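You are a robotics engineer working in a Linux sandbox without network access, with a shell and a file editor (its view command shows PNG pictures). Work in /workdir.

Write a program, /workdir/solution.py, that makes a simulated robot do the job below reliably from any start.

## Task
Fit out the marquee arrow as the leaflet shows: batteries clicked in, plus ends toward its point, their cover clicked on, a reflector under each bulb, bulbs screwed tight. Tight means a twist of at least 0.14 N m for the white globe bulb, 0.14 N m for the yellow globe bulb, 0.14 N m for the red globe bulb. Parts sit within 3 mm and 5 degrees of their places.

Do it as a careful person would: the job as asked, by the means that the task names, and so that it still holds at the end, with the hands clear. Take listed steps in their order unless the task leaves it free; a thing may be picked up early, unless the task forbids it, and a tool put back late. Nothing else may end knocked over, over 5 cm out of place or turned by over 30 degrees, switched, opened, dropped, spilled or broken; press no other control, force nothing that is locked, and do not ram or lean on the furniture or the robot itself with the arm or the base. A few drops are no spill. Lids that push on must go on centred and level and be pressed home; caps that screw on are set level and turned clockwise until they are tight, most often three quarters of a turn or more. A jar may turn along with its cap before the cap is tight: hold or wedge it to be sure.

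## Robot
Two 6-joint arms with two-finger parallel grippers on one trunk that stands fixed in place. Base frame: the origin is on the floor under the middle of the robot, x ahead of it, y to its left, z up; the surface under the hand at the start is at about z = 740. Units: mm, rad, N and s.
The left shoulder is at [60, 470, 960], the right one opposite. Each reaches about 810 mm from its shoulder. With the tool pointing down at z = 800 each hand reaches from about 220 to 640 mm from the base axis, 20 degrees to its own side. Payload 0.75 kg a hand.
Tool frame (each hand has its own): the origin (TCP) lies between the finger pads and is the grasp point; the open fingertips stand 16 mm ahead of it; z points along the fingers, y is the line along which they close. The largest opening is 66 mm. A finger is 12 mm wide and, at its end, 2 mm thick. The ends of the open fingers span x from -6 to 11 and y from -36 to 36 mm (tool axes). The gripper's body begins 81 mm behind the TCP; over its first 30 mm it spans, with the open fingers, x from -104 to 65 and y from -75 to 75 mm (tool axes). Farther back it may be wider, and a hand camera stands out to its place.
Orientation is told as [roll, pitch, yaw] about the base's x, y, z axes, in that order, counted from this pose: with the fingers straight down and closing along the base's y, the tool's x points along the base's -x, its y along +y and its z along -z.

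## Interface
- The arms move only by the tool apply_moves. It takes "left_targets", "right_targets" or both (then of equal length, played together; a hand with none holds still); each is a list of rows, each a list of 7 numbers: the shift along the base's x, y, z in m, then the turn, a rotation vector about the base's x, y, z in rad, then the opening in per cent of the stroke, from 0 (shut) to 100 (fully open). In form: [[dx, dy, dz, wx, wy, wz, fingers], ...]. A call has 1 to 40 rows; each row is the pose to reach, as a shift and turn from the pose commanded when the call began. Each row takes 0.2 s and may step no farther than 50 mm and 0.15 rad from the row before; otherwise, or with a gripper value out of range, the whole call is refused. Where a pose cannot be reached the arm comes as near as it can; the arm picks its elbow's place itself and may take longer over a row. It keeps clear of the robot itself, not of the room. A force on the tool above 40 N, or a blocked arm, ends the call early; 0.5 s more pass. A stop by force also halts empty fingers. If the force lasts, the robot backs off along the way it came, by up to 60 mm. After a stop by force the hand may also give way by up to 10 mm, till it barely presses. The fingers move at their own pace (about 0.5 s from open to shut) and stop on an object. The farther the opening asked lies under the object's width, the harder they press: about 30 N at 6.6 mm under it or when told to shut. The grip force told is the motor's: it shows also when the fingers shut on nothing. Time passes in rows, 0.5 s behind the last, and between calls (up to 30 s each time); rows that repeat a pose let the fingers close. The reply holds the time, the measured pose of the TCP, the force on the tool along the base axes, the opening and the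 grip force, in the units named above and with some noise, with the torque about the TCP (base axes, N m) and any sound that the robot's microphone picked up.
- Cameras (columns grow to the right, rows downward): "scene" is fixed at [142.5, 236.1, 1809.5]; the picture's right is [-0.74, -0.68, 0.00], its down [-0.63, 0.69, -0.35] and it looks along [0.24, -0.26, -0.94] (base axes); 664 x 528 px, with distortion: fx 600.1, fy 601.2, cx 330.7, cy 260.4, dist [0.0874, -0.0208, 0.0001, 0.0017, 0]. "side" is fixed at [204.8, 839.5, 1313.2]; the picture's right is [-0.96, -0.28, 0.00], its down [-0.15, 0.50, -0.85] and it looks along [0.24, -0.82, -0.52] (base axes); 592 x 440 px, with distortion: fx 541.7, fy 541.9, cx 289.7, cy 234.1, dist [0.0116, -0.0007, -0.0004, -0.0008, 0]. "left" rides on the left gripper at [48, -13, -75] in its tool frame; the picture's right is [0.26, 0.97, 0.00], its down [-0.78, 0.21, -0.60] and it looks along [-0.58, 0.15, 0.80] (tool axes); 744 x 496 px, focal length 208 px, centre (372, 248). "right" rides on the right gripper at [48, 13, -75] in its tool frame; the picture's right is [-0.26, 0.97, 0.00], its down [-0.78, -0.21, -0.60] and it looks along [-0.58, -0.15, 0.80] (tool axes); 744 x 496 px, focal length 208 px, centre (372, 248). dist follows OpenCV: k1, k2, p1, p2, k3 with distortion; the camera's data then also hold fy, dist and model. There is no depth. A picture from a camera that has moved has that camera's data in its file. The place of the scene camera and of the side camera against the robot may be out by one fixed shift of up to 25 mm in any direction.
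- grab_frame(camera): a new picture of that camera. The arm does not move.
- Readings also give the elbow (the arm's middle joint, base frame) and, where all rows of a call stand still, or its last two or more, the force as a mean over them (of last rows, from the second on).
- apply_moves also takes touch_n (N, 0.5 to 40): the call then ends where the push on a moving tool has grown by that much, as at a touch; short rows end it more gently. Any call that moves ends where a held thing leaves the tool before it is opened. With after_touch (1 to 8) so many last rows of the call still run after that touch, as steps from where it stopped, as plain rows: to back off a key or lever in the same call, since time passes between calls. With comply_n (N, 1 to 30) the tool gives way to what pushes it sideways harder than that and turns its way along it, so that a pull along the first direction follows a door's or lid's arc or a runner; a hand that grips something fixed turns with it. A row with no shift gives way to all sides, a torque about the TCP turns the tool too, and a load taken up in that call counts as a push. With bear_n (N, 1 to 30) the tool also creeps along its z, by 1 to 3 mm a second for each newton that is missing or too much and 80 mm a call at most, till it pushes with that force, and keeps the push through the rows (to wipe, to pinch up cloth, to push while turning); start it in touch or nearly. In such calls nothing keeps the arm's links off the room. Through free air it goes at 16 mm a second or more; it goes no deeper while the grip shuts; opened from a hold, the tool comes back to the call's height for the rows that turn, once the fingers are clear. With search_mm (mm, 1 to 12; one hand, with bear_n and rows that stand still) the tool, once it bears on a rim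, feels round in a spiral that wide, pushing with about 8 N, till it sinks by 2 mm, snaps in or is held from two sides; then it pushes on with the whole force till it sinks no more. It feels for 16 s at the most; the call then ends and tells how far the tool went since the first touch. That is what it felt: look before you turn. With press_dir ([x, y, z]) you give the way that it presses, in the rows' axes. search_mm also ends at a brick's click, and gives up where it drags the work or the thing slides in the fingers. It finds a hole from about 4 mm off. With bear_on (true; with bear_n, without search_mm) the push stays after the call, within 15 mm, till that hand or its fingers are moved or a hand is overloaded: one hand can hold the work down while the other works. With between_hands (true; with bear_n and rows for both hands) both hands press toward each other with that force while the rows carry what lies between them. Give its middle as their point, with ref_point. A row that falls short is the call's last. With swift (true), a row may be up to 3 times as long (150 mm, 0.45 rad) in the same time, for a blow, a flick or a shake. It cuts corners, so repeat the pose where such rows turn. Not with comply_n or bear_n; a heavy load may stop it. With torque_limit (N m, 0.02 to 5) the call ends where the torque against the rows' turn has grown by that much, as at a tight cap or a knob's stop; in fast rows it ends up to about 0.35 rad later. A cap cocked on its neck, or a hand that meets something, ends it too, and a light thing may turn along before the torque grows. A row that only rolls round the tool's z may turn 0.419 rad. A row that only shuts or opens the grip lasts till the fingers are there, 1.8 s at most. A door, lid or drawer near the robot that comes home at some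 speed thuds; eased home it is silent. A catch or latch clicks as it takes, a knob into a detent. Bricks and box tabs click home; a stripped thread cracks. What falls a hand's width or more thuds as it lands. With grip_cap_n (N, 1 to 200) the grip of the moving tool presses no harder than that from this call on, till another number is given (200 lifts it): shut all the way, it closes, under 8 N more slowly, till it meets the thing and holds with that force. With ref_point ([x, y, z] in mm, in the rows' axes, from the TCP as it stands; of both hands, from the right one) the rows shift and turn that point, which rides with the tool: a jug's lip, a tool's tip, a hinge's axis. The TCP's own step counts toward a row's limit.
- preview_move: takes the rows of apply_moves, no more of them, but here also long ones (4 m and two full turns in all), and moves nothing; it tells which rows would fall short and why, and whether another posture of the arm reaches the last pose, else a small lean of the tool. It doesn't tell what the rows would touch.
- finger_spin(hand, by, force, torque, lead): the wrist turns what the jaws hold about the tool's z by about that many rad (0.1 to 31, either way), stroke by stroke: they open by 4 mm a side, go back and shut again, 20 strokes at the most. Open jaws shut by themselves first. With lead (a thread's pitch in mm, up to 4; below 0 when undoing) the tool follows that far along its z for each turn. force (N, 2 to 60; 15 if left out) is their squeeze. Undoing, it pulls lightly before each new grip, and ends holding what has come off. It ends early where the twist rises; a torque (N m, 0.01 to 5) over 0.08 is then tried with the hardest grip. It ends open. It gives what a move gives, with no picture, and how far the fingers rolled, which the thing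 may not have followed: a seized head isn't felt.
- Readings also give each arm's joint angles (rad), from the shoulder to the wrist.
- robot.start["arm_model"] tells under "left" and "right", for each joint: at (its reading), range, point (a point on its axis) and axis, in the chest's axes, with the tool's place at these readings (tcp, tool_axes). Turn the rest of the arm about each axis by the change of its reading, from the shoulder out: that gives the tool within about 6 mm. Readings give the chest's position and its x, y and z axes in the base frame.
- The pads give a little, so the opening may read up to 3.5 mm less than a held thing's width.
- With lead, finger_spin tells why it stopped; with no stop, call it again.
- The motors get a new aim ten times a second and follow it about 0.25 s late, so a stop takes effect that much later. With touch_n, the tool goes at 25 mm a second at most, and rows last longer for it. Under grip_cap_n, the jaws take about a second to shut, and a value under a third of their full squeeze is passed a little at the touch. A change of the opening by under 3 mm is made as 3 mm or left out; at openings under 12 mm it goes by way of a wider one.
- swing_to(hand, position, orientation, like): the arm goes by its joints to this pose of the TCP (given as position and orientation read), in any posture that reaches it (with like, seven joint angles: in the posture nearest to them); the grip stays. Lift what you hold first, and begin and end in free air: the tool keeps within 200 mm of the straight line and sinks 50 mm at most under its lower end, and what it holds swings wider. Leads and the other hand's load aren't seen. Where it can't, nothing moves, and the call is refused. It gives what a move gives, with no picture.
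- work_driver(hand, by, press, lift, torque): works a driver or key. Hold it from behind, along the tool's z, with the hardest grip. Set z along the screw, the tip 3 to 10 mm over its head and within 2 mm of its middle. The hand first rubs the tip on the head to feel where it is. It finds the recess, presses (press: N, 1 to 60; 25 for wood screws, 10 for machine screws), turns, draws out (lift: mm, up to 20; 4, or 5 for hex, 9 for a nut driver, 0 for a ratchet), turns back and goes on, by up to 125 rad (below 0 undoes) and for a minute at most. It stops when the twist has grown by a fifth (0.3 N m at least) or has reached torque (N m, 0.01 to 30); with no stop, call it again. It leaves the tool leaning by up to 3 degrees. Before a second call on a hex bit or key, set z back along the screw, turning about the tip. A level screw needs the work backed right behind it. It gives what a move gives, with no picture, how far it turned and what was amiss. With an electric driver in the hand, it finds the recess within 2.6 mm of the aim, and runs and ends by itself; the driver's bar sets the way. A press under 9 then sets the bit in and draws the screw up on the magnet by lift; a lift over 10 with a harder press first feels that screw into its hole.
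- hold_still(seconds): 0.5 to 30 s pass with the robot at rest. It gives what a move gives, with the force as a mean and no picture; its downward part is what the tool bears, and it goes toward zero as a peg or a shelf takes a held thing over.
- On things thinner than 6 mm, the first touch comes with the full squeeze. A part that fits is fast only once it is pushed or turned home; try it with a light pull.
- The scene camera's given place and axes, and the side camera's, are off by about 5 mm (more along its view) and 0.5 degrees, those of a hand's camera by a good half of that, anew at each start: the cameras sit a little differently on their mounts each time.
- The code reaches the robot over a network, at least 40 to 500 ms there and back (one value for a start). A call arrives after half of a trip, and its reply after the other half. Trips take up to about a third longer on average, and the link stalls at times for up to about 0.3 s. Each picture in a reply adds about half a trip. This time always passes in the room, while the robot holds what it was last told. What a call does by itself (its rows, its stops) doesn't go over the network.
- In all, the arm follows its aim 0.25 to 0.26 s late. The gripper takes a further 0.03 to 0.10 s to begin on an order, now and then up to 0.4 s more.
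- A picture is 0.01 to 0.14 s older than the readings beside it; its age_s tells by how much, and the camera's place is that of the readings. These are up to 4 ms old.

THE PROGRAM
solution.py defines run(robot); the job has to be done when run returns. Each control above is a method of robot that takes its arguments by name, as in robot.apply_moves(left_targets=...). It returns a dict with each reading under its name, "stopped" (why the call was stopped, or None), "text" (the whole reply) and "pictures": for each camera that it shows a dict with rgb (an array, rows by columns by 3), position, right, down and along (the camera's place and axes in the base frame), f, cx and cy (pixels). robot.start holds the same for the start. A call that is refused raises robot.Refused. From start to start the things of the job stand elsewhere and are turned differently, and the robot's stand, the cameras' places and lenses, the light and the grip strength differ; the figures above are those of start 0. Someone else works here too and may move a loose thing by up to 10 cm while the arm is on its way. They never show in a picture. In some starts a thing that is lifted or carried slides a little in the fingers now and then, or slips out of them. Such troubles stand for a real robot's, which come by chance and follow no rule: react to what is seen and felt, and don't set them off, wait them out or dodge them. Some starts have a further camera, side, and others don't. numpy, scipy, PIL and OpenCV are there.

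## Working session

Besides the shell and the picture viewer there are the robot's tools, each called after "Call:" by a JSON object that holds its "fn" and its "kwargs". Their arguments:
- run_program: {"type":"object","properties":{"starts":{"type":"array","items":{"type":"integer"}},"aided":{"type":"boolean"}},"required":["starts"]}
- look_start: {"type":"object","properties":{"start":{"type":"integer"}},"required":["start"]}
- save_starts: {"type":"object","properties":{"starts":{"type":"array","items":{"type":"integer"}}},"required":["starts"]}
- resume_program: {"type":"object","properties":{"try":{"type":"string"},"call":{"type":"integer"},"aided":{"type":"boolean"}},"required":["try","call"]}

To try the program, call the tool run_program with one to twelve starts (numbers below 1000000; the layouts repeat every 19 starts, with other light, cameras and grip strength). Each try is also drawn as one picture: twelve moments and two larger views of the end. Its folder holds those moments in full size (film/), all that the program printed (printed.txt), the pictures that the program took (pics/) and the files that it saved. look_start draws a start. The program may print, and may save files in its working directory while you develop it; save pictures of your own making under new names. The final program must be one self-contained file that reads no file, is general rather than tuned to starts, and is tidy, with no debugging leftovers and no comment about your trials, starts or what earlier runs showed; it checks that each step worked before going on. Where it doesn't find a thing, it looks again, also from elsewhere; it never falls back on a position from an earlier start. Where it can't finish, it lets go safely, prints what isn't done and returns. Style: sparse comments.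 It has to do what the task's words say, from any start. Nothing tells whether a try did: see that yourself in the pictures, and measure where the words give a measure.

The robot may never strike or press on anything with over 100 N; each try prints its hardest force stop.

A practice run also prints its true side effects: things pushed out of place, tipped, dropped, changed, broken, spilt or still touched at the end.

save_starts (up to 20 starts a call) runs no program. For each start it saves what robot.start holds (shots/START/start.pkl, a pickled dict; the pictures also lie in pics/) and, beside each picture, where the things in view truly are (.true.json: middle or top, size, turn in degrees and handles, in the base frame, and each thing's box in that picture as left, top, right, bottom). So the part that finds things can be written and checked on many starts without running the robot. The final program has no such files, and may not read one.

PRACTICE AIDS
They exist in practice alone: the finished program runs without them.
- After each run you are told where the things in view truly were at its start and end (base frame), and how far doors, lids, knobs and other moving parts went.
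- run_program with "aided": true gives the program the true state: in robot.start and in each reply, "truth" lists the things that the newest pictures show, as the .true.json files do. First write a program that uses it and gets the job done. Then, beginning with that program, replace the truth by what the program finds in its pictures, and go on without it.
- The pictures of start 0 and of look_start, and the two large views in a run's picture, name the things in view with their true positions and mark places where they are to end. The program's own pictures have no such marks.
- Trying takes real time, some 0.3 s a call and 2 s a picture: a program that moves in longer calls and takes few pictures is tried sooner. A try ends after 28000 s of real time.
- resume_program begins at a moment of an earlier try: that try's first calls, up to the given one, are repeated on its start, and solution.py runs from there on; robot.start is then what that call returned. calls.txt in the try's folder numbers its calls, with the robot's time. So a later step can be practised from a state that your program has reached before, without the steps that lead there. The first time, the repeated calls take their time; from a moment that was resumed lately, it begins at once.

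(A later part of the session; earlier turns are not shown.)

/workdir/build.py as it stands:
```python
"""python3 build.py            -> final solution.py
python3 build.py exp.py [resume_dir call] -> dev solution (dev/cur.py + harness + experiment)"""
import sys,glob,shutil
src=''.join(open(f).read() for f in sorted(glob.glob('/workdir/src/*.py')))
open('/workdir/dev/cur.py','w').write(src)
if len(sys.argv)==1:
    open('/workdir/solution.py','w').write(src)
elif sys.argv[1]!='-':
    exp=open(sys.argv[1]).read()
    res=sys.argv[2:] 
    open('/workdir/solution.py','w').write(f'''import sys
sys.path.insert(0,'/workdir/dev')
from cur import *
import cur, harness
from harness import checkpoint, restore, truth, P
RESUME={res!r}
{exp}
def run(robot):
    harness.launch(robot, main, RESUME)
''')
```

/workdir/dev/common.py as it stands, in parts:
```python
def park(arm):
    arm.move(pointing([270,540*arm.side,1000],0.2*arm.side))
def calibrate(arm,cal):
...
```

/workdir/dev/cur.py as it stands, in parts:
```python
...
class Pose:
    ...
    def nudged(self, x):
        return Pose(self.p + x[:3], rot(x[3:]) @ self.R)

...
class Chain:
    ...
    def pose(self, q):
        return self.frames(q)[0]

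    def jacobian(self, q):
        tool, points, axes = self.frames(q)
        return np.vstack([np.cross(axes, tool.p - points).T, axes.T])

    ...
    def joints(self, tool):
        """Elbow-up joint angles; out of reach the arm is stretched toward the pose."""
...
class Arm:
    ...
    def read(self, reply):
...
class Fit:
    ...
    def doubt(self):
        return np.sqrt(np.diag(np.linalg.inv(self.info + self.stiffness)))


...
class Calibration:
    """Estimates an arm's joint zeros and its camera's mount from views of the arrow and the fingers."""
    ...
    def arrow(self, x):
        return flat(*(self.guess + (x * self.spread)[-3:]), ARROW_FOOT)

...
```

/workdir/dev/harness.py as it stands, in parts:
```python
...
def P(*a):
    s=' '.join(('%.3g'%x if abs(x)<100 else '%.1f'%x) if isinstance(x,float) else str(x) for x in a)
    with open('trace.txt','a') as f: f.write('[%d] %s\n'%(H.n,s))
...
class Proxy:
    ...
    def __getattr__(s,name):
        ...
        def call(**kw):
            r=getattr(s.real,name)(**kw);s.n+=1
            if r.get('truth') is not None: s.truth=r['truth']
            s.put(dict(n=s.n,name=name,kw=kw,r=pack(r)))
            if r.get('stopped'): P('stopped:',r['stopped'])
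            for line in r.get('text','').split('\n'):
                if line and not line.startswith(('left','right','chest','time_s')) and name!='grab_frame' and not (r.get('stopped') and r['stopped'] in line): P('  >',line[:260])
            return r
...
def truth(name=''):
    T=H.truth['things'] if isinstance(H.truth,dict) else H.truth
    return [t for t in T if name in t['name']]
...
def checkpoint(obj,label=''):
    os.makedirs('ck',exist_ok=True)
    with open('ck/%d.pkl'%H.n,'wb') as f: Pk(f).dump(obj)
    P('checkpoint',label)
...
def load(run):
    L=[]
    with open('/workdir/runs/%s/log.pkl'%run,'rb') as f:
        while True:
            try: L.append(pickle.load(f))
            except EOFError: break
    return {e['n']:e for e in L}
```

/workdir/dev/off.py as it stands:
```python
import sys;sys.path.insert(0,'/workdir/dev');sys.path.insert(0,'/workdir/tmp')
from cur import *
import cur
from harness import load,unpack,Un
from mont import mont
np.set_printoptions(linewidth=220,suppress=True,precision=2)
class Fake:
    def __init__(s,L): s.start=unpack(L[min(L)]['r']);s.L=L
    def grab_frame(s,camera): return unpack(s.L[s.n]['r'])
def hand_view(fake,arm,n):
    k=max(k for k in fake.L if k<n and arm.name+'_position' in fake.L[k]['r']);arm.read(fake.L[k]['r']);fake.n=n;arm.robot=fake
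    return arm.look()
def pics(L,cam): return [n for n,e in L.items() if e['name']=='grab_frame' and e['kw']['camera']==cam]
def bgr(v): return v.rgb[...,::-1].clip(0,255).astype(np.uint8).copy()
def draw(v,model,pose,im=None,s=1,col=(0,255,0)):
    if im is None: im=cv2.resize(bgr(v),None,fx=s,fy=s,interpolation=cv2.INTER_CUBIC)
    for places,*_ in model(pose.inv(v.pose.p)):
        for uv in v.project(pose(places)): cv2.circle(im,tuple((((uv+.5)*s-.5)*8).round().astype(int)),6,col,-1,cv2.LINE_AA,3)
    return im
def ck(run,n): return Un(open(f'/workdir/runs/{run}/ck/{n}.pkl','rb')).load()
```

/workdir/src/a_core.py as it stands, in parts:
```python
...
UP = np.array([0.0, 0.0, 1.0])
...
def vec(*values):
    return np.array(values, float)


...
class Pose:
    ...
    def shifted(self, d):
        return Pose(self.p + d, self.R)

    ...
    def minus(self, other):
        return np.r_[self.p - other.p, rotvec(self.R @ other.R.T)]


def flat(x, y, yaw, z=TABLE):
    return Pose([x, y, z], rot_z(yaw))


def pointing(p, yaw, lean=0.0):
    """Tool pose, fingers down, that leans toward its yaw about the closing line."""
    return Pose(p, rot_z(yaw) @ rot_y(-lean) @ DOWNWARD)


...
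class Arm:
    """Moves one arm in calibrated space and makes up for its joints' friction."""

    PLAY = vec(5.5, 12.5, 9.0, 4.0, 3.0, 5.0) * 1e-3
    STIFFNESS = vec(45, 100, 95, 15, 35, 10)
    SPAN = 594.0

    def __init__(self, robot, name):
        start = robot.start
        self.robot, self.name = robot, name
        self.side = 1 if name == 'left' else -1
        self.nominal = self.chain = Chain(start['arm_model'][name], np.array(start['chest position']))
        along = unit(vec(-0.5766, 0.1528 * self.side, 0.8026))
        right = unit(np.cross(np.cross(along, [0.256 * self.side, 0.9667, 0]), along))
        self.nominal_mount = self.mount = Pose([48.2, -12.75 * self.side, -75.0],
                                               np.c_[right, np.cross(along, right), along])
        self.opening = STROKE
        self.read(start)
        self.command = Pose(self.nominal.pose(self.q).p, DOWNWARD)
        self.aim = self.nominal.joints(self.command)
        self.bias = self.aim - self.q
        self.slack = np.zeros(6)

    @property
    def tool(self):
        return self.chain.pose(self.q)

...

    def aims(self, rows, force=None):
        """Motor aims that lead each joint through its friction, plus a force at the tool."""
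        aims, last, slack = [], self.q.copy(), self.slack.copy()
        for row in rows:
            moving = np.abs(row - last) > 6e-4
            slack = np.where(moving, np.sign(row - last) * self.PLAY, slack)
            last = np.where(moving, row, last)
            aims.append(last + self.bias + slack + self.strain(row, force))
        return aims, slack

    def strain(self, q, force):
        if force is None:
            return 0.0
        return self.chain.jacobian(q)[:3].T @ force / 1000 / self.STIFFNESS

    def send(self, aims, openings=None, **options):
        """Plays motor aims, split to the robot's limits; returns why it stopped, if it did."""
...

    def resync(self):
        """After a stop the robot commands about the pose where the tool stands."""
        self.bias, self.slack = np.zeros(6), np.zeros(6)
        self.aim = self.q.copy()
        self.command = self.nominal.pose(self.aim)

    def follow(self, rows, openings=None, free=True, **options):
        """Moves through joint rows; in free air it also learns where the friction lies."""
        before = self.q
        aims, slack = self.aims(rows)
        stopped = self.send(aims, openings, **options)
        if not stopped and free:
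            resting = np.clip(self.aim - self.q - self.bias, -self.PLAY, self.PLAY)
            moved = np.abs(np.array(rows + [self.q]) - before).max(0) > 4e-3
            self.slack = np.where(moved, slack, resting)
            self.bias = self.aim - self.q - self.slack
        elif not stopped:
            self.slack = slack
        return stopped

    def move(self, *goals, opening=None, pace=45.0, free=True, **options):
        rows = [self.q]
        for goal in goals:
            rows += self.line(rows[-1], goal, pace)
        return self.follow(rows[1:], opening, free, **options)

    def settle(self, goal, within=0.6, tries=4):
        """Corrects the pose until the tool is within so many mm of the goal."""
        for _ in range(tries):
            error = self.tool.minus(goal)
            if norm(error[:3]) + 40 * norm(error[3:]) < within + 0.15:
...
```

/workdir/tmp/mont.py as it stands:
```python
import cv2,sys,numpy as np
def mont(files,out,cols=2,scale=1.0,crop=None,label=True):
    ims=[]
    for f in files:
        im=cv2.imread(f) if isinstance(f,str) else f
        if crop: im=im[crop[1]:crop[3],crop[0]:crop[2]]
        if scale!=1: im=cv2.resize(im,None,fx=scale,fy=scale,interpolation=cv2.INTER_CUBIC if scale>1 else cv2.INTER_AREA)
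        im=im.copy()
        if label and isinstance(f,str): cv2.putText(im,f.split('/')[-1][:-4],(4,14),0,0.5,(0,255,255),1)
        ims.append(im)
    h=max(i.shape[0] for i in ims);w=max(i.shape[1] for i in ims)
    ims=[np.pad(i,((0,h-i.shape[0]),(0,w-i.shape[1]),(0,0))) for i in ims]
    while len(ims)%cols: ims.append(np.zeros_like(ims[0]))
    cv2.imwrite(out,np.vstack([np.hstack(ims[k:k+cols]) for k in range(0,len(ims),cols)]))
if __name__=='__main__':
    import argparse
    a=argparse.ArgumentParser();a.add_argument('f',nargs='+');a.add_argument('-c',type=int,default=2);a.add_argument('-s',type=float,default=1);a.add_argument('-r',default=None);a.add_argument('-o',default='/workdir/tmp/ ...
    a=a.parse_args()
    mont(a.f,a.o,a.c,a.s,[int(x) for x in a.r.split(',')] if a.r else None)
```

```bash
cd /workdir && cut -c1-420 runs/008_start4/trace.txt
```

```text
[32] bat [289.56 243.69 749.78] [-0. -1.  0.] 0.776
[38] at p [290.5 242.8 764.6] F [-0.9  1.3 -4.3] w 36.1 err [ 0.9 -0.9  1.4 -2.4  3.8  9.1]
[39] grip p [290.6 242.6 764.9] F [-0.5  1.   0.1] w 12.9 err [ 1.  -1.1  1.7 -2.2  3.6  2.1] 25.7
[41] held [ 1.15 -0.97 15.17] [ 1.29 -0.5  14.43] [-1.   -0.03  0.  ] 0.742
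[44] arrow [-0.28  0.    0.05  0.   -0.   -0.  ] 0.697
[51] over p [423.9 116.6 785.8] F [ 6.3 -6.  -2.1] w 12.9 err [ 0.6 -0.1 18.4  0.9 -5.4 -6.5]
[53] dz 15 p [422.4 116.1 782.8] F [ 1.  -1.3  3.4] w 12.9 err [-1.  -0.6 15.4 -1.6  3.8  7.7]
[54] dz 12 p [423.1 117.6 780.1] F [ 0.7 -1.4  1.6] w 12.9 err [-0.2  0.9 12.7  1.7 -0.2  0.6]
[55] dz 9 p [423.2 116.4 777. ] F [-5.6  5.1  2.2] w 12.9 err [-0.2 -0.3  9.6 -3.3  1.6  0.6]
[56] dz 6 p [424.9 116.4 776.1] F [-1.3  2.6  2.4] w 12.9 err [ 1.6 -0.3  8.6 -4.1 -5.5 -1.6]
[57] dz 3 p [423.5 116.8 774.1] F [0.1 2.2 6.6] w 12.9 err [ 0.2  0.1  6.6 -3.3 -3.3  4.5]
[58] dz 0 p [423.5 117.  773.3] F [-7.9  8.2  9.2] w 12.9 err [ 0.2  0.3  5.9 -3.3 -1.4  2.5]
[61]   > heard: snap
[61] push 5 p [423.1 116.7 768.2] F [-3.3  4.8 16. ] w 12.9 err [-0.2  0.   0.8  0.7  1.6 -3.4]
[62] push 10 p [423.2 117.  763.3] F [ 0.9  0.  22.7] w 12.9 err [-0.1  0.3 -4.1  0.8 -0.4 -5.5]
[63] push 15 p [423.3 117.2 763.4] F [ 4.9 -2.6 34.7] w 12.9 err [-0.   0.5 -4.   0.8 -0.3 -3.5]
[64] stopped: stopped in row 2 (left hand): the force on the tool passed its limit at 43 N (the readings are from after the stop); the commanded pose is now the measured one
[64]   > stops so far: 1, the hardest at 43 N
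[64] push 20 p [422.9 116.7 763. ] F [ 3.6 -2.8  1. ] w 12.9 err [-0.4 -0.  -4.4  0.8 -0.3 -5.5]
[65]   > stops so far: 1, the hardest at 43 N
[65] push 25 p [423.1 116.8 763.2] F [ 2.7 -3.5 12.4] w 12.9 err [-0.2  0.1 -4.2  0.8 -1.3 -5.5]
[67]   > stops so far: 1, the hardest at 43 N
[67] eased p [442.1 103.2 802.7] F [ -0.8   1.3 -11.3] w 13.1 err [ 18.8 -13.5  35.3 -57.2 -68.1 -10.3]
[68]   > stops so far: 1, the hardest at 43 N
[68] open p [447.7 101.6 813.1] F [ 2.5  0.5 -5.8] w 17.9 err [ 24.4 -15.1  45.7 -75.5 -82.9   2.5]
[69]   > stops so far: 1, the hardest at 43 N
[70] [{'name': 'green battery', 'centre': [281.0, 384.0, 751.0], 'size': [50.0, 14.0, 14.0], 'yaw': -90.0, 'tilt': 0, 'foot_top_z': [744.0, 758.0]}, {'name': 'green battery', 'centre': [281.0, 314.0, 751.0], 'size': [50.0, 14.0, 14.0], 'yaw': 90.0, 'tilt': 0, 'foot_top_z': [744.0, 758.0]}, {'name': 'green battery', 'centre': [433.0, 108.0, 757.0], 'size': [50.0, 14.0, 14.0], 'yaw': -90.0, 'tilt': 2, 'foot_top_z': [74
[70] checkpoint 
[71]   > stops so far: 1, the hardest at 43 N
[72]   > stops so far: 1, the hardest at 43 N
[73]   > stops so far: 1, the hardest at 43 N
[74] bat [290.65 313.46 749.69] [0. 1. 0.] 0.796
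[75]   > stops so far: 1, the hardest at 43 N
[76]   > stops so far: 1, the hardest at 43 N
[77]   > stops so far: 1, the hardest at 43 N
[78]   > stops so far: 1, the hardest at 43 N
[79]   > stops so far: 1, the hardest at 43 N
[80]   > stops so far: 1, the hardest at 43 N
[80] at p [294.4 310.4 765.1] F [ 0.5  0.6 -3.6] w 36.1 err [  3.8  -3.1   1.9  -9.  -10.1   3.8]
[81]   > stops so far: 1, the hardest at 43 N
[81] grip p [294.9 308.8 765.5] F [-0.8  0.   1.2] w 12.9 err [  4.2  -4.6   2.3 -13.3 -16.9   8.7] 25.6
[82]   > stops so far: 1, the hardest at 43 N
[83] held [-4.87  4.46 15.67] [-5.    4.5  15.41] [-1.   -0.01 -0.02] 0.15
[84]   > stops so far: 1, the hardest at 43 N
[85]   > stops so far: 1, the hardest at 43 N
[86]   > stops so far: 1, the hardest at 43 N
[87] arrow [-1.27 -0.15 -0.02 -0.    0.   -0.  ] 0
[88]   > stops so far: 1, the hardest at 43 N
[89]   > stops so far: 1, the hardest at 43 N
[90]   > stops so far: 1, the hardest at 43 N
[91]   > stops so far: 1, the hardest at 43 N
[92]   > stops so far: 1, the hardest at 43 N
[93]   > stops so far: 1, the hardest at 43 N
[94]   > stops so far: 1, the hardest at 43 N
[94] over p [434.9 124.2 783.7] F [ 7.1 -5.7 -4. ] w 12.9 err [-0.6  1.8 15.2 -0.9  0.8  0.6]
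[96]   > stops so far: 1, the hardest at 43 N
[96] dz 15 p [435.5 122.5 785.7] F [-6.4  6.7  0.4] w 12.9 err [-0.   0.  17.2  2.7 -3.8  7.4]
[97]   > stops so far: 1, the hardest at 43 N
[97] dz 12 p [436.  121.3 782.7] F [-6.7  6.2  1.7] w 12.9 err [ 0.5 -1.2 14.2  0.7 -0.9  6.6]
[98]   > stops so far: 1, the hardest at 43 N
[98] dz 9 p [436.9 120.2 782.5] F [-1.3 -0.8  5.1] w 12.9 err [ 1.4 -2.3 14.  -4.1 -4.1  4.4]
[99]   > stops so far: 1, the hardest at 43 N
[99] dz 6 p [436.9 120.2 782.3] F [ 1.9 -1.  10.7] w 12.9 err [ 1.4 -2.2 13.9 -6.1 -4.1  4.4]
[100]   > stops so far: 1, the hardest at 43 N
[100] dz 3 p [437.  120.1 782.2] F [-2.2  0.3 11.9] w 12.9 err [ 1.5 -2.4 13.8 -4.  -6.1  0.3]
[101]   > stops so far: 1, the hardest at 43 N
[101] dz 0 p [437.8 120.2 781.6] F [-3.8  1.8 14.7] w 12.9 err [ 2.3 -2.3 13.1 -6.  -8.1  1.2]
[104]   > stops so far: 1, the hardest at 43 N
[104] push 5 p [438.1 120.2 776.6] F [ 3.1 -4.7 22.5] w 12.9 err [  2.6  -2.3   8.1 -10.9  -7.3   2.3]
[105]   > stops so far: 1, the hardest at 43 N
[105] push 10 p [438.3 120.4 776.5] F [ 3.  -4.6 32.3] w 12.9 err [  2.8  -2.    8.  -10.9  -9.3   2.2]
[106] stopped: stopped in row 2 (left hand): the force on the tool passed its limit at 44 N (the readings are from after the stop); the commanded pose is now the measured one
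[106]   > stops so far: 2, the hardest at 44 N
[106] push 15 p [438.3 119.9 776.1] F [ 1.9 -2.1  3.3] w 12.9 err [  2.8  -2.5   7.6 -12.9 -11.3   2.1]
[107]   > stops so far: 2, the hardest at 44 N
[107] push 20 p [438.5 120.1 776.2] F [ 3.9 -4.3 11.4] w 12.9 err [  3.   -2.3   7.8 -12.9 -13.3   0. ]
[108]   > stops so far: 2, the hardest at 44 N
[108] push 25 p [438.5 120.3 776.2] F [ 5.2 -2.9 21.2] w 12.9 err [  3.   -2.1   7.8 -12.9 -13.3   0. ]
[110]   > stops so far: 2, the hardest at 44 N
[110] eased p [454.1 106.5 814.7] F [-1.7  1.8 -4.6] w 12.9 err [ 18.6 -16.   46.2 -70.1 -76.9  -1.2]
[111]   > stops so far: 2, the hardest at 44 N
[111] open p [454.4 106.5 815.4] F [-0.4  1.   0.5] w 17.9 err [ 18.9 -15.9  46.9 -68.2 -77.9  -1.2]
[112]   > stops so far: 2, the hardest at 44 N
[113] [{'name': 'green battery', 'centre': [283.0, 384.0, 751.0], 'size': [50.0, 14.0, 14.0], 'yaw': -90.0, 'tilt': 0, 'foot_top_z': [744.0, 758.0]}, {'name': 'green battery', 'centre': [454.0, 100.0, 761.0], 'size': [50.0, 14.0, 14.0], 'yaw': -144.0, 'tilt': 146, 'foot_top_z': [743.0, 779.0]}, {'name': 'green battery', 'centre': [433.0, 108.0, 756.0], 'size': [50.0, 14.0, 14.0], 'yaw': -90.0, 'tilt': 2, 'foot_top_z'
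[113] checkpoint 
[114]   > stops so far: 2, the hardest at 44 N
[115]   > stops so far: 2, the hardest at 44 N
[116] bat [292.29 383.54 749.66] [-0.01 -1.    0.  ] 0.673
[117]   > stops so far: 2, the hardest at 44 N
[118]   > stops so far: 2, the hardest at 44 N
[119]   > stops so far: 2, the hardest at 44 N
[120]   > stops so far: 2, the hardest at 44 N
[121]   > stops so far: 2, the hardest at 44 N
[122]   > stops so far: 2, the hardest at 44 N
[122] at p [288.2 384.1 761.7] F [ 0.4 -1.1  2.8] w 35.9 err [-4.1  0.6 -1.5  3.9 10.1 -0.3]
[123]   > stops so far: 2, the hardest at 44 N
[123] grip p [288.  384.5 761.1] F [ 0.7 -0.9  4.3] w 12.9 err [-4.3  1.  -2.   3.1 13.1  1.7] 26
[124]   > stops so far: 2, the hardest at 44 N
[125] held [-0.96  4.43 11.41] [-0.48  4.36 11.83] [-1.   -0.01 -0.  ] 0.158
[126]   > stops so far: 2, the hardest at 44 N
[127]   > stops so far: 2, the hardest at 44 N
[128] arrow [-0.94  0.73 -0.09  0.    0.   -0.  ] 0.0592
[129]   > stops so far: 2, the hardest at 44 N
[130]   > stops so far: 2, the hardest at 44 N
[131]   > stops so far: 2, the hardest at 44 N
[132]   > stops so far: 2, the hardest at 44 N
[133]   > stops so far: 2, the hardest at 44 N
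[134]   > stops so far: 2, the hardest at 44 N
[135]   > stops so far: 2, the hardest at 44 N
[135] over p [398.6 120.4 782.3] F [ 6.2 -5.9 -3.7] w 12.9 err [-0.4  1.2 17.5 -1.   0.8 -1.3]
[137]   > stops so far: 2, the hardest at 44 N
[137] dz 15 p [399.8 119.2 780.6] F [-4.9  5.4  0.8] w 12.9 err [ 0.8  0.1 15.8  0.8 -3.1 -2.4]
[138]   > stops so far: 2, the hardest at 44 N
[138] dz 12 p [399.  120.5 777.7] F [ 1.5 -0.6  2.1] w 12.9 err [-0.   1.4 12.8  3.9 -0.1 -2.3]
[139]   > stops so far: 2, the hardest at 44 N
[139] dz 9 p [399.2 119.  776.2] F [-6.   6.6  5.7] w 12.9 err [ 0.2 -0.2 11.3 -0.1  1.9 -0.3]
[140]   > stops so far: 2, the hardest at 44 N
[140] dz 6 p [400.2 117.9 776.2] F [ 1.  -0.4 11.2] w 12.9 err [ 1.3 -1.2 11.4 -2.3 -7.9  0.4]
[141]   > stops so far: 2, the hardest at 44 N
[141] dz 3 p [400.5 117.8 776.1] F [-1.7 -0.4 12.8] w 12.9 err [ 1.5 -1.3 11.3 -5.2 -6.1 -0.5]
[142]   > stops so far: 2, the hardest at 44 N
[142] dz 0 p [400.6 117.8 776.1] F [-2.3  1.2 15.7] w 12.9 err [ 1.6 -1.3 11.3 -7.1 -5.1 -0.5]
[145]   > stops so far: 2, the hardest at 44 N
[145] push 5 p [399.1 120.1 765.4] F [ 0.5 -0.8 15.1] w 9.9 err [ 0.2  1.   0.6 -1.1 -1.2 -2.4]
[146]   > stops so far: 2, the hardest at 44 N
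[146] push 10 p [397.7 122.2 759.4] F [ 2.9 -3.2 21.2] w 8.7 err [-1.3  3.1 -5.4  7.9  3.8 -4.3]
[147]   > stops so far: 2, the hardest at 44 N
[147] push 15 p [397.9 122.4 759.4] F [ 7.5 -7.4 36.6] w 8.7 err [-1.1  3.3 -5.4  7.8  1.9 -3.4]
[148] stopped: stopped in row 2 (left hand): the force on the tool passed its limit at 45 N (the readings are from after the stop); the commanded pose is now the measured one
[148]   > stops so far: 3, the hardest at 45 N
[148] push 20 p [397.5 121.9 759.1] F [ 1.4 -3.6  2.2] w 8.7 err [-1.5  2.8 -5.7  5.8 -0.1 -5.4]
[149]   > stops so far: 3, the hardest at 45 N
[149] push 25 p [397.6 122.  759.2] F [ 3.2 -2.9 12.1] w 8.7 err [-1.4  2.9 -5.6  6.8 -0.1 -5.4]
[151]   > stops so far: 3, the hardest at 45 N
[151] eased p [417.5 102.6 805.6] F [ 0.1  1.6 -4.9] w 8.7 err [ 18.5 -16.6  40.8 -73.1 -76.1  -4.9]
[152]   > stops so far: 3, the hardest at 45 N
[152] open p [417.6 102.6 806.1] F [-0.5  0.7 -0.1] w 17.7 err [ 18.6 -16.6  41.3 -73.1 -76.1  -4.8]
[153]   > stops so far: 3, the hardest at 45 N
[154] [{'name': 'green battery', 'centre': [413.0, 103.0, 764.0], 'size': [50.0, 14.0, 14.0], 'yaw': -108.0, 'tilt': 88, 'foot_top_z': [749.0, 780.0]}, {'name': 'green battery', 'centre': [458.0, 100.0, 761.0], 'size': [50.0, 14.0, 14.0], 'yaw': -144.0, 'tilt': 143, 'foot_top_z': [742.0, 779.0]}, {'name': 'green battery', 'centre': [437.0, 108.0, 756.0], 'size': [50.0, 14.0, 14.0], 'yaw': -91.0, 'tilt': 1, 'foot_top_
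[154] checkpoint 
[154] end; real 121 s cpu 2 s
```

```bash
cd /workdir && sed -i "s/if line and not line.startswith(('left','right','chest','time_s'))/if line and not line.startswith(('left','right','chest','time_s','stops so far'))/" dev/harness.py && cat > tmp/q.py <<'E'
from off import *
f=lambda v,k=1e3:' '.join('%6.1f'%(x*k) for x in v)
g=lambda v:' '.join('%6.2f'%x for x in v)
L=load('008_start4');arms,cal=ck('004_start4',27);arm=arms[0];cmd=arm.command
for n,e in L.items():
    if e['name']=='apply_moves' and 'left_targets' in e['kw']:
        row=e['kw']['left_targets'][-1];cmd=cmd.nudged(np.r_[np.array(row[:3])*1000,row[3:6]]);q0=arm.q;arm.read(e['r'])
        if e['r']['stopped']: cmd=arm.nominal.pose(arm.q)
        aim=arm.nominal.joints(cmd);J=arm.nominal.jacobian(arm.q)
        tau=J[:3].T@arm.force/1000;tau2=J[3:].T@arm.torque
        if 53<=n<=82: print(n,'aim-q',f(aim-arm.q),'|JtF',g(tau),'|JtT',g(tau2),'|dq',f(arm.q-q0))
E
./py tmp/q.py
```

```text
53 aim-q    4.4    6.6    5.5    0.6  -24.9   -4.9 |JtF  -0.11  -1.98  -1.42  -0.05  -0.29   0.00 |JtT  -0.04   0.08   0.08   0.06   0.08   0.04 |dq    0.4    6.0   -0.0   -9.6   -1.2   -9.0
54 aim-q    3.7    8.9    2.4    2.6  -23.2   -0.1 |JtF  -0.26  -1.06  -0.92  -0.09  -0.28  -0.00 |JtT   0.09   0.08   0.08  -0.10   0.08  -0.09 |dq    1.1    3.2    4.3    6.0   -8.0    5.2
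55 aim-q    4.0    7.6  -12.8    0.2  -22.0   -3.2 |JtF  -0.13   0.27   2.15  -0.04   1.53   0.00 |JtT  -0.03   0.11   0.11   0.04   0.11   0.03 |dq    0.2    6.9   -1.6   -5.6   -7.5    3.1
56 aim-q   -8.3   10.9  -11.1    3.1  -21.1  -13.5 |JtF   0.48  -0.70   0.38   0.17   0.56  -0.00 |JtT  -0.07   0.14   0.14  -0.02   0.14   0.07 |dq    0.7    2.3   -0.9    5.1   -7.0    0.3
57 aim-q   -7.3   15.5    1.1   -3.7  -22.6   -7.1 |JtF   0.82  -3.02  -1.10   0.28   0.34  -0.00 |JtT  -0.04  -0.02  -0.02   0.09  -0.02   0.04 |dq   -1.0    1.2    5.6   -1.2   -4.7   -6.4
58 aim-q   -7.6   19.5  -15.5   -2.3  -29.0   -0.7 |JtF   0.18  -2.48   1.82   0.07   2.34   0.00 |JtT   0.04   0.07   0.07   0.02   0.07  -0.04 |dq    0.8    1.8   -0.7   -1.5    0.3    3.6
61 aim-q   -6.2   32.3    2.7   -3.1  -26.1   -4.8 |JtF   0.56  -6.88  -1.84   0.19   1.28   0.00 |JtT   0.07   0.08   0.08   0.07   0.08  -0.08 |dq   -1.3   12.5   -4.8    0.9   -2.8    4.1
62 aim-q   -6.1   49.4   13.0   -4.8  -13.6   -5.9 |JtF   0.31 -11.42  -5.74   0.10   0.07   0.00 |JtT  -0.09  -0.02  -0.02   0.23  -0.02   0.08 |dq   -0.0    8.2    2.9    1.7  -12.5    1.1
63 aim-q   -6.5   75.1   25.8   -4.7  -13.6   -4.4 |JtF   0.77 -18.30 -10.35   0.26  -0.76   0.00 |JtT  -0.01   0.02   0.02   0.24   0.02  -0.00 |dq    0.5   -0.4    0.4   -0.1   -0.0   -1.5
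64 aim-q    0.0    0.0    0.0    0.0    0.0    0.0 |JtF   0.25  -1.38  -1.89   0.09  -0.90  -0.00 |JtT   0.00   0.08   0.08  -0.06   0.08   0.00 |dq   -1.3    1.0   -0.4    0.0   -0.6    0.7
65 aim-q   -0.1   25.9   12.8   -0.8    0.5    0.3 |JtF  -0.31  -7.02  -4.60  -0.11  -0.77  -0.00 |JtT   0.01   0.10   0.10  -0.00   0.10  -0.01 |dq    0.1   -0.6    0.4    0.8   -0.5   -0.3
67 aim-q   -5.6  -47.4   -8.7   -5.5   -9.2   -7.4 |JtF   0.20   6.11   3.61   0.06   0.40  -0.00 |JtT  -0.21  -0.01  -0.01   0.08  -0.01   0.21 |dq    5.1  -53.4  -44.5    4.9    9.5    7.7
68 aim-q  -11.6  -32.6    0.2   -2.0   -9.5   -2.5 |JtF   1.10   2.84   1.15   0.36  -0.21  -0.00 |JtT   0.01   0.04   0.04  -0.10   0.04  -0.02 |dq    6.1  -14.7   -8.9   -3.5    0.3   -4.9
69 aim-q   -8.9  -21.0   14.0   -2.3   -0.2   -3.1 |JtF   0.52  -0.05  -2.55   0.19  -1.96   0.00 |JtT  -0.09  -0.10  -0.10   0.06  -0.10   0.09 |dq   -7.2  -11.1   30.0   -4.9   99.8   -8.4
71 aim-q   15.8  -22.9   54.8  -15.5  -78.3   14.1 |JtF  -0.39  -0.21  -2.43  -0.20  -1.43  -0.00 |JtT  -0.06   0.11   0.11   0.03   0.11   0.06 |dq  136.8 -652.1  903.9   23.3 -224.2 -2750.1
72 aim-q    9.2  -22.4   57.1   -8.8  -79.8    6.9 |JtF  -0.07  -0.22  -1.94  -0.03  -1.11  -0.00 |JtT  -0.11   0.05   0.05   0.09   0.05   0.11 |dq   27.1  -50.4   50.7   -6.7   -1.5 -196.7
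73 aim-q   13.9   13.2   50.5  -16.5  -94.4   24.0 |JtF  -0.01  -1.02  -1.21  -0.00  -0.31  -0.00 |JtT   0.01   0.09   0.09   0.02   0.09  -0.01 |dq    2.5  154.2   95.1  -14.2 -271.1    2.6
75 aim-q   11.8   16.6   29.4  -14.2  -89.2   21.7 |JtF  -0.22   0.25   2.00  -0.09   1.04  -0.00 |JtT  -0.05   0.04   0.04   0.03   0.04   0.05 |dq    6.7   83.3    0.3    6.1 -100.0    8.8
76 aim-q   -1.5   16.5   32.4   -9.7  -91.0    9.4 |JtF   0.11   0.49   1.79   0.05   0.84   0.00 |JtT  -0.01  -0.05  -0.05   0.01  -0.05   0.01 |dq    0.7   38.7   -4.3  -18.0  -29.3    0.4
77 aim-q    1.2   15.8   44.3  -14.5  -90.8   20.7 |JtF   0.34  -0.41  -0.77   0.13  -0.30  -0.00 |JtT  -0.03  -0.11  -0.11   0.00  -0.11   0.03 |dq   -5.6    0.8    8.5   25.2   -2.1  -14.1
78 aim-q   10.6   -1.4   29.5  -14.9  -89.0   24.2 |JtF  -0.14   1.29   0.91  -0.05   0.12   0.00 |JtT   0.10   0.11   0.11  -0.08   0.11  -0.10 |dq    4.4   -7.8   -9.4  -20.4   -1.8   17.8
79 aim-q   -2.9   20.8   44.3   -8.0  -91.2    7.8 |JtF   0.03  -0.66  -0.51   0.01  -0.08   0.00 |JtT   0.00  -0.08  -0.08   0.01  -0.08  -0.00 |dq    1.0    9.8    6.5    8.7    8.2   -0.2
80 aim-q   -2.6   -1.4   34.5  -11.7  -94.7    8.5 |JtF   0.21   0.97   0.44   0.08  -0.04  -0.00 |JtT  -0.08   0.11   0.11   0.07   0.11   0.08 |dq   -2.9   -5.6  -11.4   -4.9   -8.6   -7.0
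81 aim-q    1.2    0.4   33.3  -12.6  -87.3   18.1 |JtF  -0.12  -0.20   0.14  -0.04   0.14  -0.00 |JtT   0.02  -0.07  -0.07  -0.00  -0.07  -0.02 |dq   -3.8   -1.8    1.3    1.0   -7.5   -9.6
82 aim-q    9.6   -9.1   33.9   -7.8  -77.8   18.2 |JtF  -0.27   1.19   0.62  -0.12  -0.10  -0.00 |JtT   0.11  -0.11  -0.11  -0.09  -0.11  -0.11 |dq    2.5 -124.0   -4.9    6.1  147.8   10.9
```

```bash
cd /workdir && python3 - <<'E'
s=open('src/a_core.py').read()
s=s.replace("""    PLAY = vec(5.5, 12.5, 9.0, 4.0, 3.0, 5.0) * 1e-3
    STIFFNESS = vec(45, 100, 95, 15, 35, 10)
""","""    STIFFNESS = vec(150, 235, 235, 20, 20, 10)
    NOISE = vec(1.2, 2.0, 2.5, 4.0, 3.5, 4.0) * 1e-3
""")
s=s.replace("""        self.bias = self.aim - self.q
        self.slack = np.zeros(6)
""","""        self.bias, self.play = self.aim - self.q, vec(5.5, 12.5, 8.5, 2, 1.5, 3) * 1e-3
        self.doubt = np.tile(np.diag([0.01, 0.002]) ** 2, (6, 1, 1))
        self.lost = False
""")
a=s.index("    def aims(self");b=s.index("    def strain")
s=s[:a]+'''    def aims(self, rows):
        """Motor aims that lead each joint through its friction; and each joint's last way."""
        aims, last, aim, way = [], self.q, self.aim, np.zeros(6)
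        for row in rows:
            moving = np.abs(row - last) > 7e-4
            way = np.where(moving, np.sign(row - last), way)
            aim = np.where(moving, row + self.bias + way * self.play, aim)
            last = np.where(moving, row, last)
            aims.append(aim)
        return aims, way

'''+s[b:]
s=s.replace("""        if force is None:
            return 0.0
        return self.chain""","""        return self.chain""")
a=s.index("    def resync");b=s.index("    def move(self")
s=s[:a]+'''    def resync(self):
        """Guesses the robot's commanded pose after the robot itself has changed it."""
        self.aim, self.lost = self.q + self.bias, True
        self.command = self.nominal.pose(self.aim)

    def follow(self, rows, openings=None, free=True, **options):
        """Moves through joint rows; in free air it also learns the joints' sag and friction."""
        before = self.q
        aims, way = self.aims(rows)
        stopped = self.send(aims, openings, **options)
        if free and not stopped:
            self.learn(way, np.abs(np.array(rows) - before).max(0))
        return stopped

    def learn(self, way, travel):
        if self.lost:
            self.aim, self.lost = self.q + self.bias + way * self.play, False
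            self.command = self.nominal.pose(self.aim)
            self.doubt[:, 0, 0] += (2 * self.NOISE + self.play * (way == 0)) ** 2
            return
        self.doubt[:, 0, 0] += (0.25 * self.NOISE) ** 2 + (0.012 * min(travel[:5].max(), 0.4)) ** 2
        for k in np.flatnonzero(way):
            h = vec(1, way[k])
            gain = self.doubt[k] @ h / (h @ self.doubt[k] @ h + self.NOISE[k] ** 2)
            surprise = self.aim[k] - self.q[k] - self.bias[k] - way[k] * self.play[k]
            self.bias[k] += gain[0] * surprise
            self.play[k] = max(0, self.play[k] + gain[1] * surprise)
            self.doubt[k] -= np.outer(gain, h @ self.doubt[k])

'''+s[b:]
open('src/a_core.py','w').write(s)
E
cat > dev/e5.py <<'E'
exec(open('/workdir/dev/common.py').read())
def main(robot):
    arms=L,R=[Arm(robot,h) for h in('left','right')]
    t=truth('arrow')[0]
    cal=Calibration(arms,flat(*t['centre'][:2],np.radians(t['yaw'])))
    park(R);calibrate(L,cal);L.move(L.tool.shifted(UP*80));park(L);calibrate(R,cal)
    A=cal.arrow(cal.x);P('arrow',A.p,np.degrees(A.yaw),t['centre']);P((cal.x*cal.spread*1000).round())
    checkpoint((arms,cal))
    rng=np.random.default_rng(0)
    E={}
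    def rec(k,G): E.setdefault(k,[]).append(R.tool.minus(G)*[1,1,1,1e3,1e3,1e3])
    for k in range(14):
        G=pointing(vec(400,-150,830)+rng.uniform(-50,50,3)*[1,1,.2],0.8+rng.uniform(-1,1),rng.uniform(0,.3))
        R.move(G.shifted(UP*30));rec('far',G.shifted(UP*30))
        R.move(G.shifted(UP*10),pace=20);rec('down20',G.shifted(UP*10))
        R.move(G,pace=10);rec('down10',G)
        R.move(G,pace=10);rec('again',G)
        R.move(G,pace=10);rec('again2',G)
        G=G.shifted(-UP*3);R.move(G,pace=10);rec('down3',G)
        q=R.chain.joints(G);d=vec(7,12,9,0,0,0)*1e-3
        R.follow([q-3*d]*2);R.follow([q-2*d,q-d]);R.follow([q-d/2,q,q]);rec('diag',G)
    for k,e in E.items(): e=np.array(e);P(k,'mean',e.mean(0),'sd',e.std(0))
    P(R.bias*1e3,R.play*1e3,L.bias*1e3,L.play*1e3)
E
python3 build.py dev/e5.py
```

```text
(no output)
```

Call:
{"fn": "run_program", "kwargs": {"starts": [4,1], "aided": true}}

```text
start 4: the program ran to its end; ended at 227 s after 153 calls; force stops 0; side effects: none; picture: runs/009_start4/film.png
truly, at the start (base frame, mm): red marquee arrow middle [413.0, -20.0, 752.0], turned -90.0 degrees; silver reflector middle [366.0, 392.0, 752.0], turned 90.0 degrees; silver reflector middle [365.0, 314.0, 752.0], turned 90.0 degrees; silver reflector middle [365.0, 236.0, 752.0], turned 90.0 degrees; silver reflector middle [498.0, 343.0, 752.0], turned -150.0 degrees; silver reflector middle [460.0, 271.0, 752.0], turned 90.0 degrees; green battery middle [281.0, 384.0, 751.0], turned -90.0 degrees; green battery middle [280.0, 314.0, 751.0], turned 90.0 degrees; green battery middle [280.0, 244.0, 751.0], turned -90.0 degrees; battery cover middle [317.0, -327.0, 754.0], turned -80.0 degrees; white globe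 bulb middle [388.0, -395.0, 775.0], turned 90.0 degrees; white globe bulb middle [550.0, -263.0, 755.0], turned 94.0 degrees; yellow globe bulb middle [478.0, -429.0, 775.0], turned 90.0 degrees; yellow globe bulb middle [388.0, -315.0, 775.0], turned 90.0 degrees; red globe bulb middle [627.0, -331.0, 762.0], turned 160.0 degrees; bulb tray middle [388.0, -355.0, 749.0], turned -90.0 degrees
truly, at the end (base frame, mm): red marquee arrow middle [413.0, -20.0, 752.0], turned -90.0 degrees; silver reflector middle [366.0, 392.0, 752.0], turned 90.0 degrees; silver reflector middle [365.0, 314.0, 752.0], turned 90.0 degrees; silver reflector middle [365.0, 236.0, 752.0], turned 90.0 degrees; silver reflector middle [498.0, 343.0, 752.0], turned -150.0 degrees; silver reflector middle [460.0, 271.0, 752.0], turned 90.0 degrees; green battery middle [281.0, 384.0, 751.0], turned -90.0 degrees; green battery middle [280.0, 314.0, 751.0], turned 90.0 degrees; green battery middle [280.0, 244.0, 751.0], turned -90.0 degrees; battery cover middle [317.0, -327.0, 754.0], turned -80.0 degrees; white globe bulb middle [388.0, -395.0, 775.0], turned 90.0 degrees; white globe bulb middle [550.0, -263.0, 755.0], turned 94.0 degrees; yellow globe bulb middle [478.0, -429.0, 775.0], turned 90.0 degrees; yellow globe bulb middle [388.0, -315.0, 775.0], turned 90.0 degrees; red globe bulb middle [627.0, -331.0, 762.0], turned 160.0 degrees; bulb tray middle [388.0, -355.0, 749.0], turned -90.0 degrees

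start 1: the program ran to its end; ended at 204 s after 153 calls; force stops 0; side effects: none; picture: runs/009_start1/film.png
truly, at the start (base frame, mm): red marquee arrow middle [446.0, 20.0, 752.0], turned -93.0 degrees; silver reflector middle [363.0, 443.0, 752.0], turned 90.0 degrees; silver reflector middle [363.0, 365.0, 752.0], turned 90.0 degrees; silver reflector middle [363.0, 287.0, 752.0], turned 90.0 degrees; silver reflector middle [482.0, 427.0, 752.0], turned -34.0 degrees; silver reflector middle [458.0, 323.0, 752.0], turned 90.0 degrees; green battery middle [278.0, 435.0, 751.0], turned -90.0 degrees; green battery middle [278.0, 365.0, 751.0], turned 90.0 degrees; green battery middle [278.0, 295.0, 751.0], turned -90.0 degrees; battery cover middle [301.0, -305.0, 754.0], turned -90.0 degrees; white globe bulb middle [388.0, -345.0, 775.0], turned 90.0 degrees; white globe bulb middle [478.0, -231.0, 775.0], turned 90.0 degrees; yellow globe bulb middle [478.0, -379.0, 775.0], turned 90.0 degrees; yellow globe bulb middle [388.0, -265.0, 775.0], turned 90.0 degrees; red globe bulb middle [543.0, -223.0, 755.0], turned 168.0 degrees; reflector tray middle [388.0, 365.0, 746.0], turned -90.0 degrees
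truly, at the end (base frame, mm): red marquee arrow middle [446.0, 20.0, 752.0], turned -93.0 degrees; silver reflector middle [363.0, 443.0, 752.0], turned 90.0 degrees; silver reflector middle [363.0, 365.0, 752.0], turned 90.0 degrees; silver reflector middle [363.0, 287.0, 752.0], turned 90.0 degrees; silver reflector middle [482.0, 427.0, 752.0], turned -34.0 degrees; silver reflector middle [458.0, 323.0, 752.0], turned 90.0 degrees; green battery middle [278.0, 435.0, 751.0], turned -90.0 degrees; green battery middle [278.0, 365.0, 751.0], turned 90.0 degrees; green battery middle [278.0, 295.0, 751.0], turned -90.0 degrees; battery cover middle [301.0, -305.0, 754.0], turned -90.0 degrees; white globe bulb middle [388.0, -345.0, 775.0], turned 90.0 degrees; white globe bulb middle [478.0, -231.0, 775.0], turned 90.0 degrees; yellow globe bulb middle [478.0, -379.0, 775.0], turned 90.0 degrees; yellow globe bulb middle [388.0, -265.0, 775.0], turned 90.0 degrees; red globe bulb middle [543.0, -223.0, 755.0], turned 168.0 degrees; bulb tray middle [388.0, -305.0, 749.0], turned -90.0 degrees
```

```bash
cd /workdir && tail -n 13 runs/009_start*/trace.txt
```

```text
==> runs/009_start1/trace.txt <==
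[27] arrow [449.07  15.17 742.  ] -93 [446.0, 20.0, 752.0]
[27] [   -4.     2.     3.   -12.   -37.   -50.   155. -1072.   -49.     1.    -4.   -69.   -19.   -21.  1973. -1090. -3406.     2.     0.    -5.    14.     3.    -1.   -65.     2.    43.  -224.  1181.
 -1310.    -2.    -3.  -409.   100.   -41.  -998. -1351.  1800.     3.    -7.     2.  3067. -4825.    -0.]
[27] checkpoint 
[153] far mean [-0.08  0.63  0.44 -0.42 -1.05 -0.59] sd [1.35 1.24 2.18 3.01 3.24 4.42]
[153] down20 mean [-0.3  -0.11 -0.05  0.65  1.58  2.03] sd [0.61 1.16 1.3  3.41 2.51 5.  ]
[153] down10 mean [ 0.   -0.19  0.02  0.43  0.74 -1.02] sd [0.79 1.22 1.07 3.74 3.47 3.93]
[153] again mean [-0.19 -0.49 -0.93 -2.14  1.57 -1.06] sd [1.   0.69 0.74 3.45 2.7  3.48]
[153] again2 mean [ 0.17  0.12  0.29  0.84 -0.69 -0.77] sd [0.72 0.69 1.1  2.84 3.13 2.44]
[153] down3 mean [-0.08 -0.35 -0.17 -1.76  0.18  2.18] sd [0.6  0.81 0.61 2.81 3.64 3.6 ]
[153] diag mean [-0.24  0.13 -0.02  1.24  0.16 -1.82] sd [0.89 0.69 0.54 2.67 2.68 3.65]
[153] [ -0.67  -5.48  -1.57  -1.18 -22.47   5.4 ] [ 3.66 13.23  7.37  2.38  1.3   6.06] [ 12.13   1.82  17.4   -3.03 -28.92  -2.97] [ 6.19 12.67  4.26  6.04  0.03 10.08]
[153] end; real 155 s cpu 5 s

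==> runs/009_start4/trace.txt <==
[27] arrow [422.5  -19.92 742.  ] -89.9 [413.0, -20.0, 752.0]
[27] [   -1.     2.    -3.     3.   -44.    -0.   322.   495.   979.     0.     2.  -263.  -277.  -133.  2155. -1815.   288.    -4.     2.     3.    18.     1.    -5.   -43.   -55.   109.  -536.  -497.
 -1201.     1.     2.  -452.    35.  -375.  2716. -1767. -5757.     1.    -2.    -3.  9497.    81.     2.]
[27] checkpoint 
[153] far mean [ 0.24  0.39  0.22  0.05 -1.82 -0.37] sd [0.8  0.72 2.44 3.24 3.76 4.1 ]
[153] down20 mean [-0.13  0.04  0.43 -0.06 -0.28  0.88] sd [0.65 0.8  0.75 2.69 2.96 3.4 ]
[153] down10 mean [-0.3  -0.43 -0.04 -1.22  1.62 -0.95] sd [0.86 0.8  0.68 2.53 3.18 2.76]
[153] again mean [-0.36 -0.78 -0.82 -2.15  3.47 -2.82] sd [0.5  0.63 0.64 2.6  2.67 2.37]
[153] again2 mean [-0.21 -0.23  0.2   0.27  1.3   0.64] sd [0.51 0.61 0.76 2.06 3.63 3.64]
[153] down3 mean [ 0.04  0.02  0.13  1.8  -0.62  1.64] sd [0.79 0.56 0.68 2.12 2.89 2.22]
[153] diag mean [ 0.03 -0.16 -0.13  0.53 -0.55  0.97] sd [0.57 0.58 0.85 2.36 3.05 2.76]
[153] [  0.48 -12.    12.51  -1.9  -28.87   4.03] [ 5.84 13.14  6.65  2.45  0.67  4.91] [  3.5  -10.71  12.59   1.98 -30.27  -3.25] [ 5.71 15.    6.01  4.2   1.38  7.85]
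[153] end; real 167 s cpu 5 s
```

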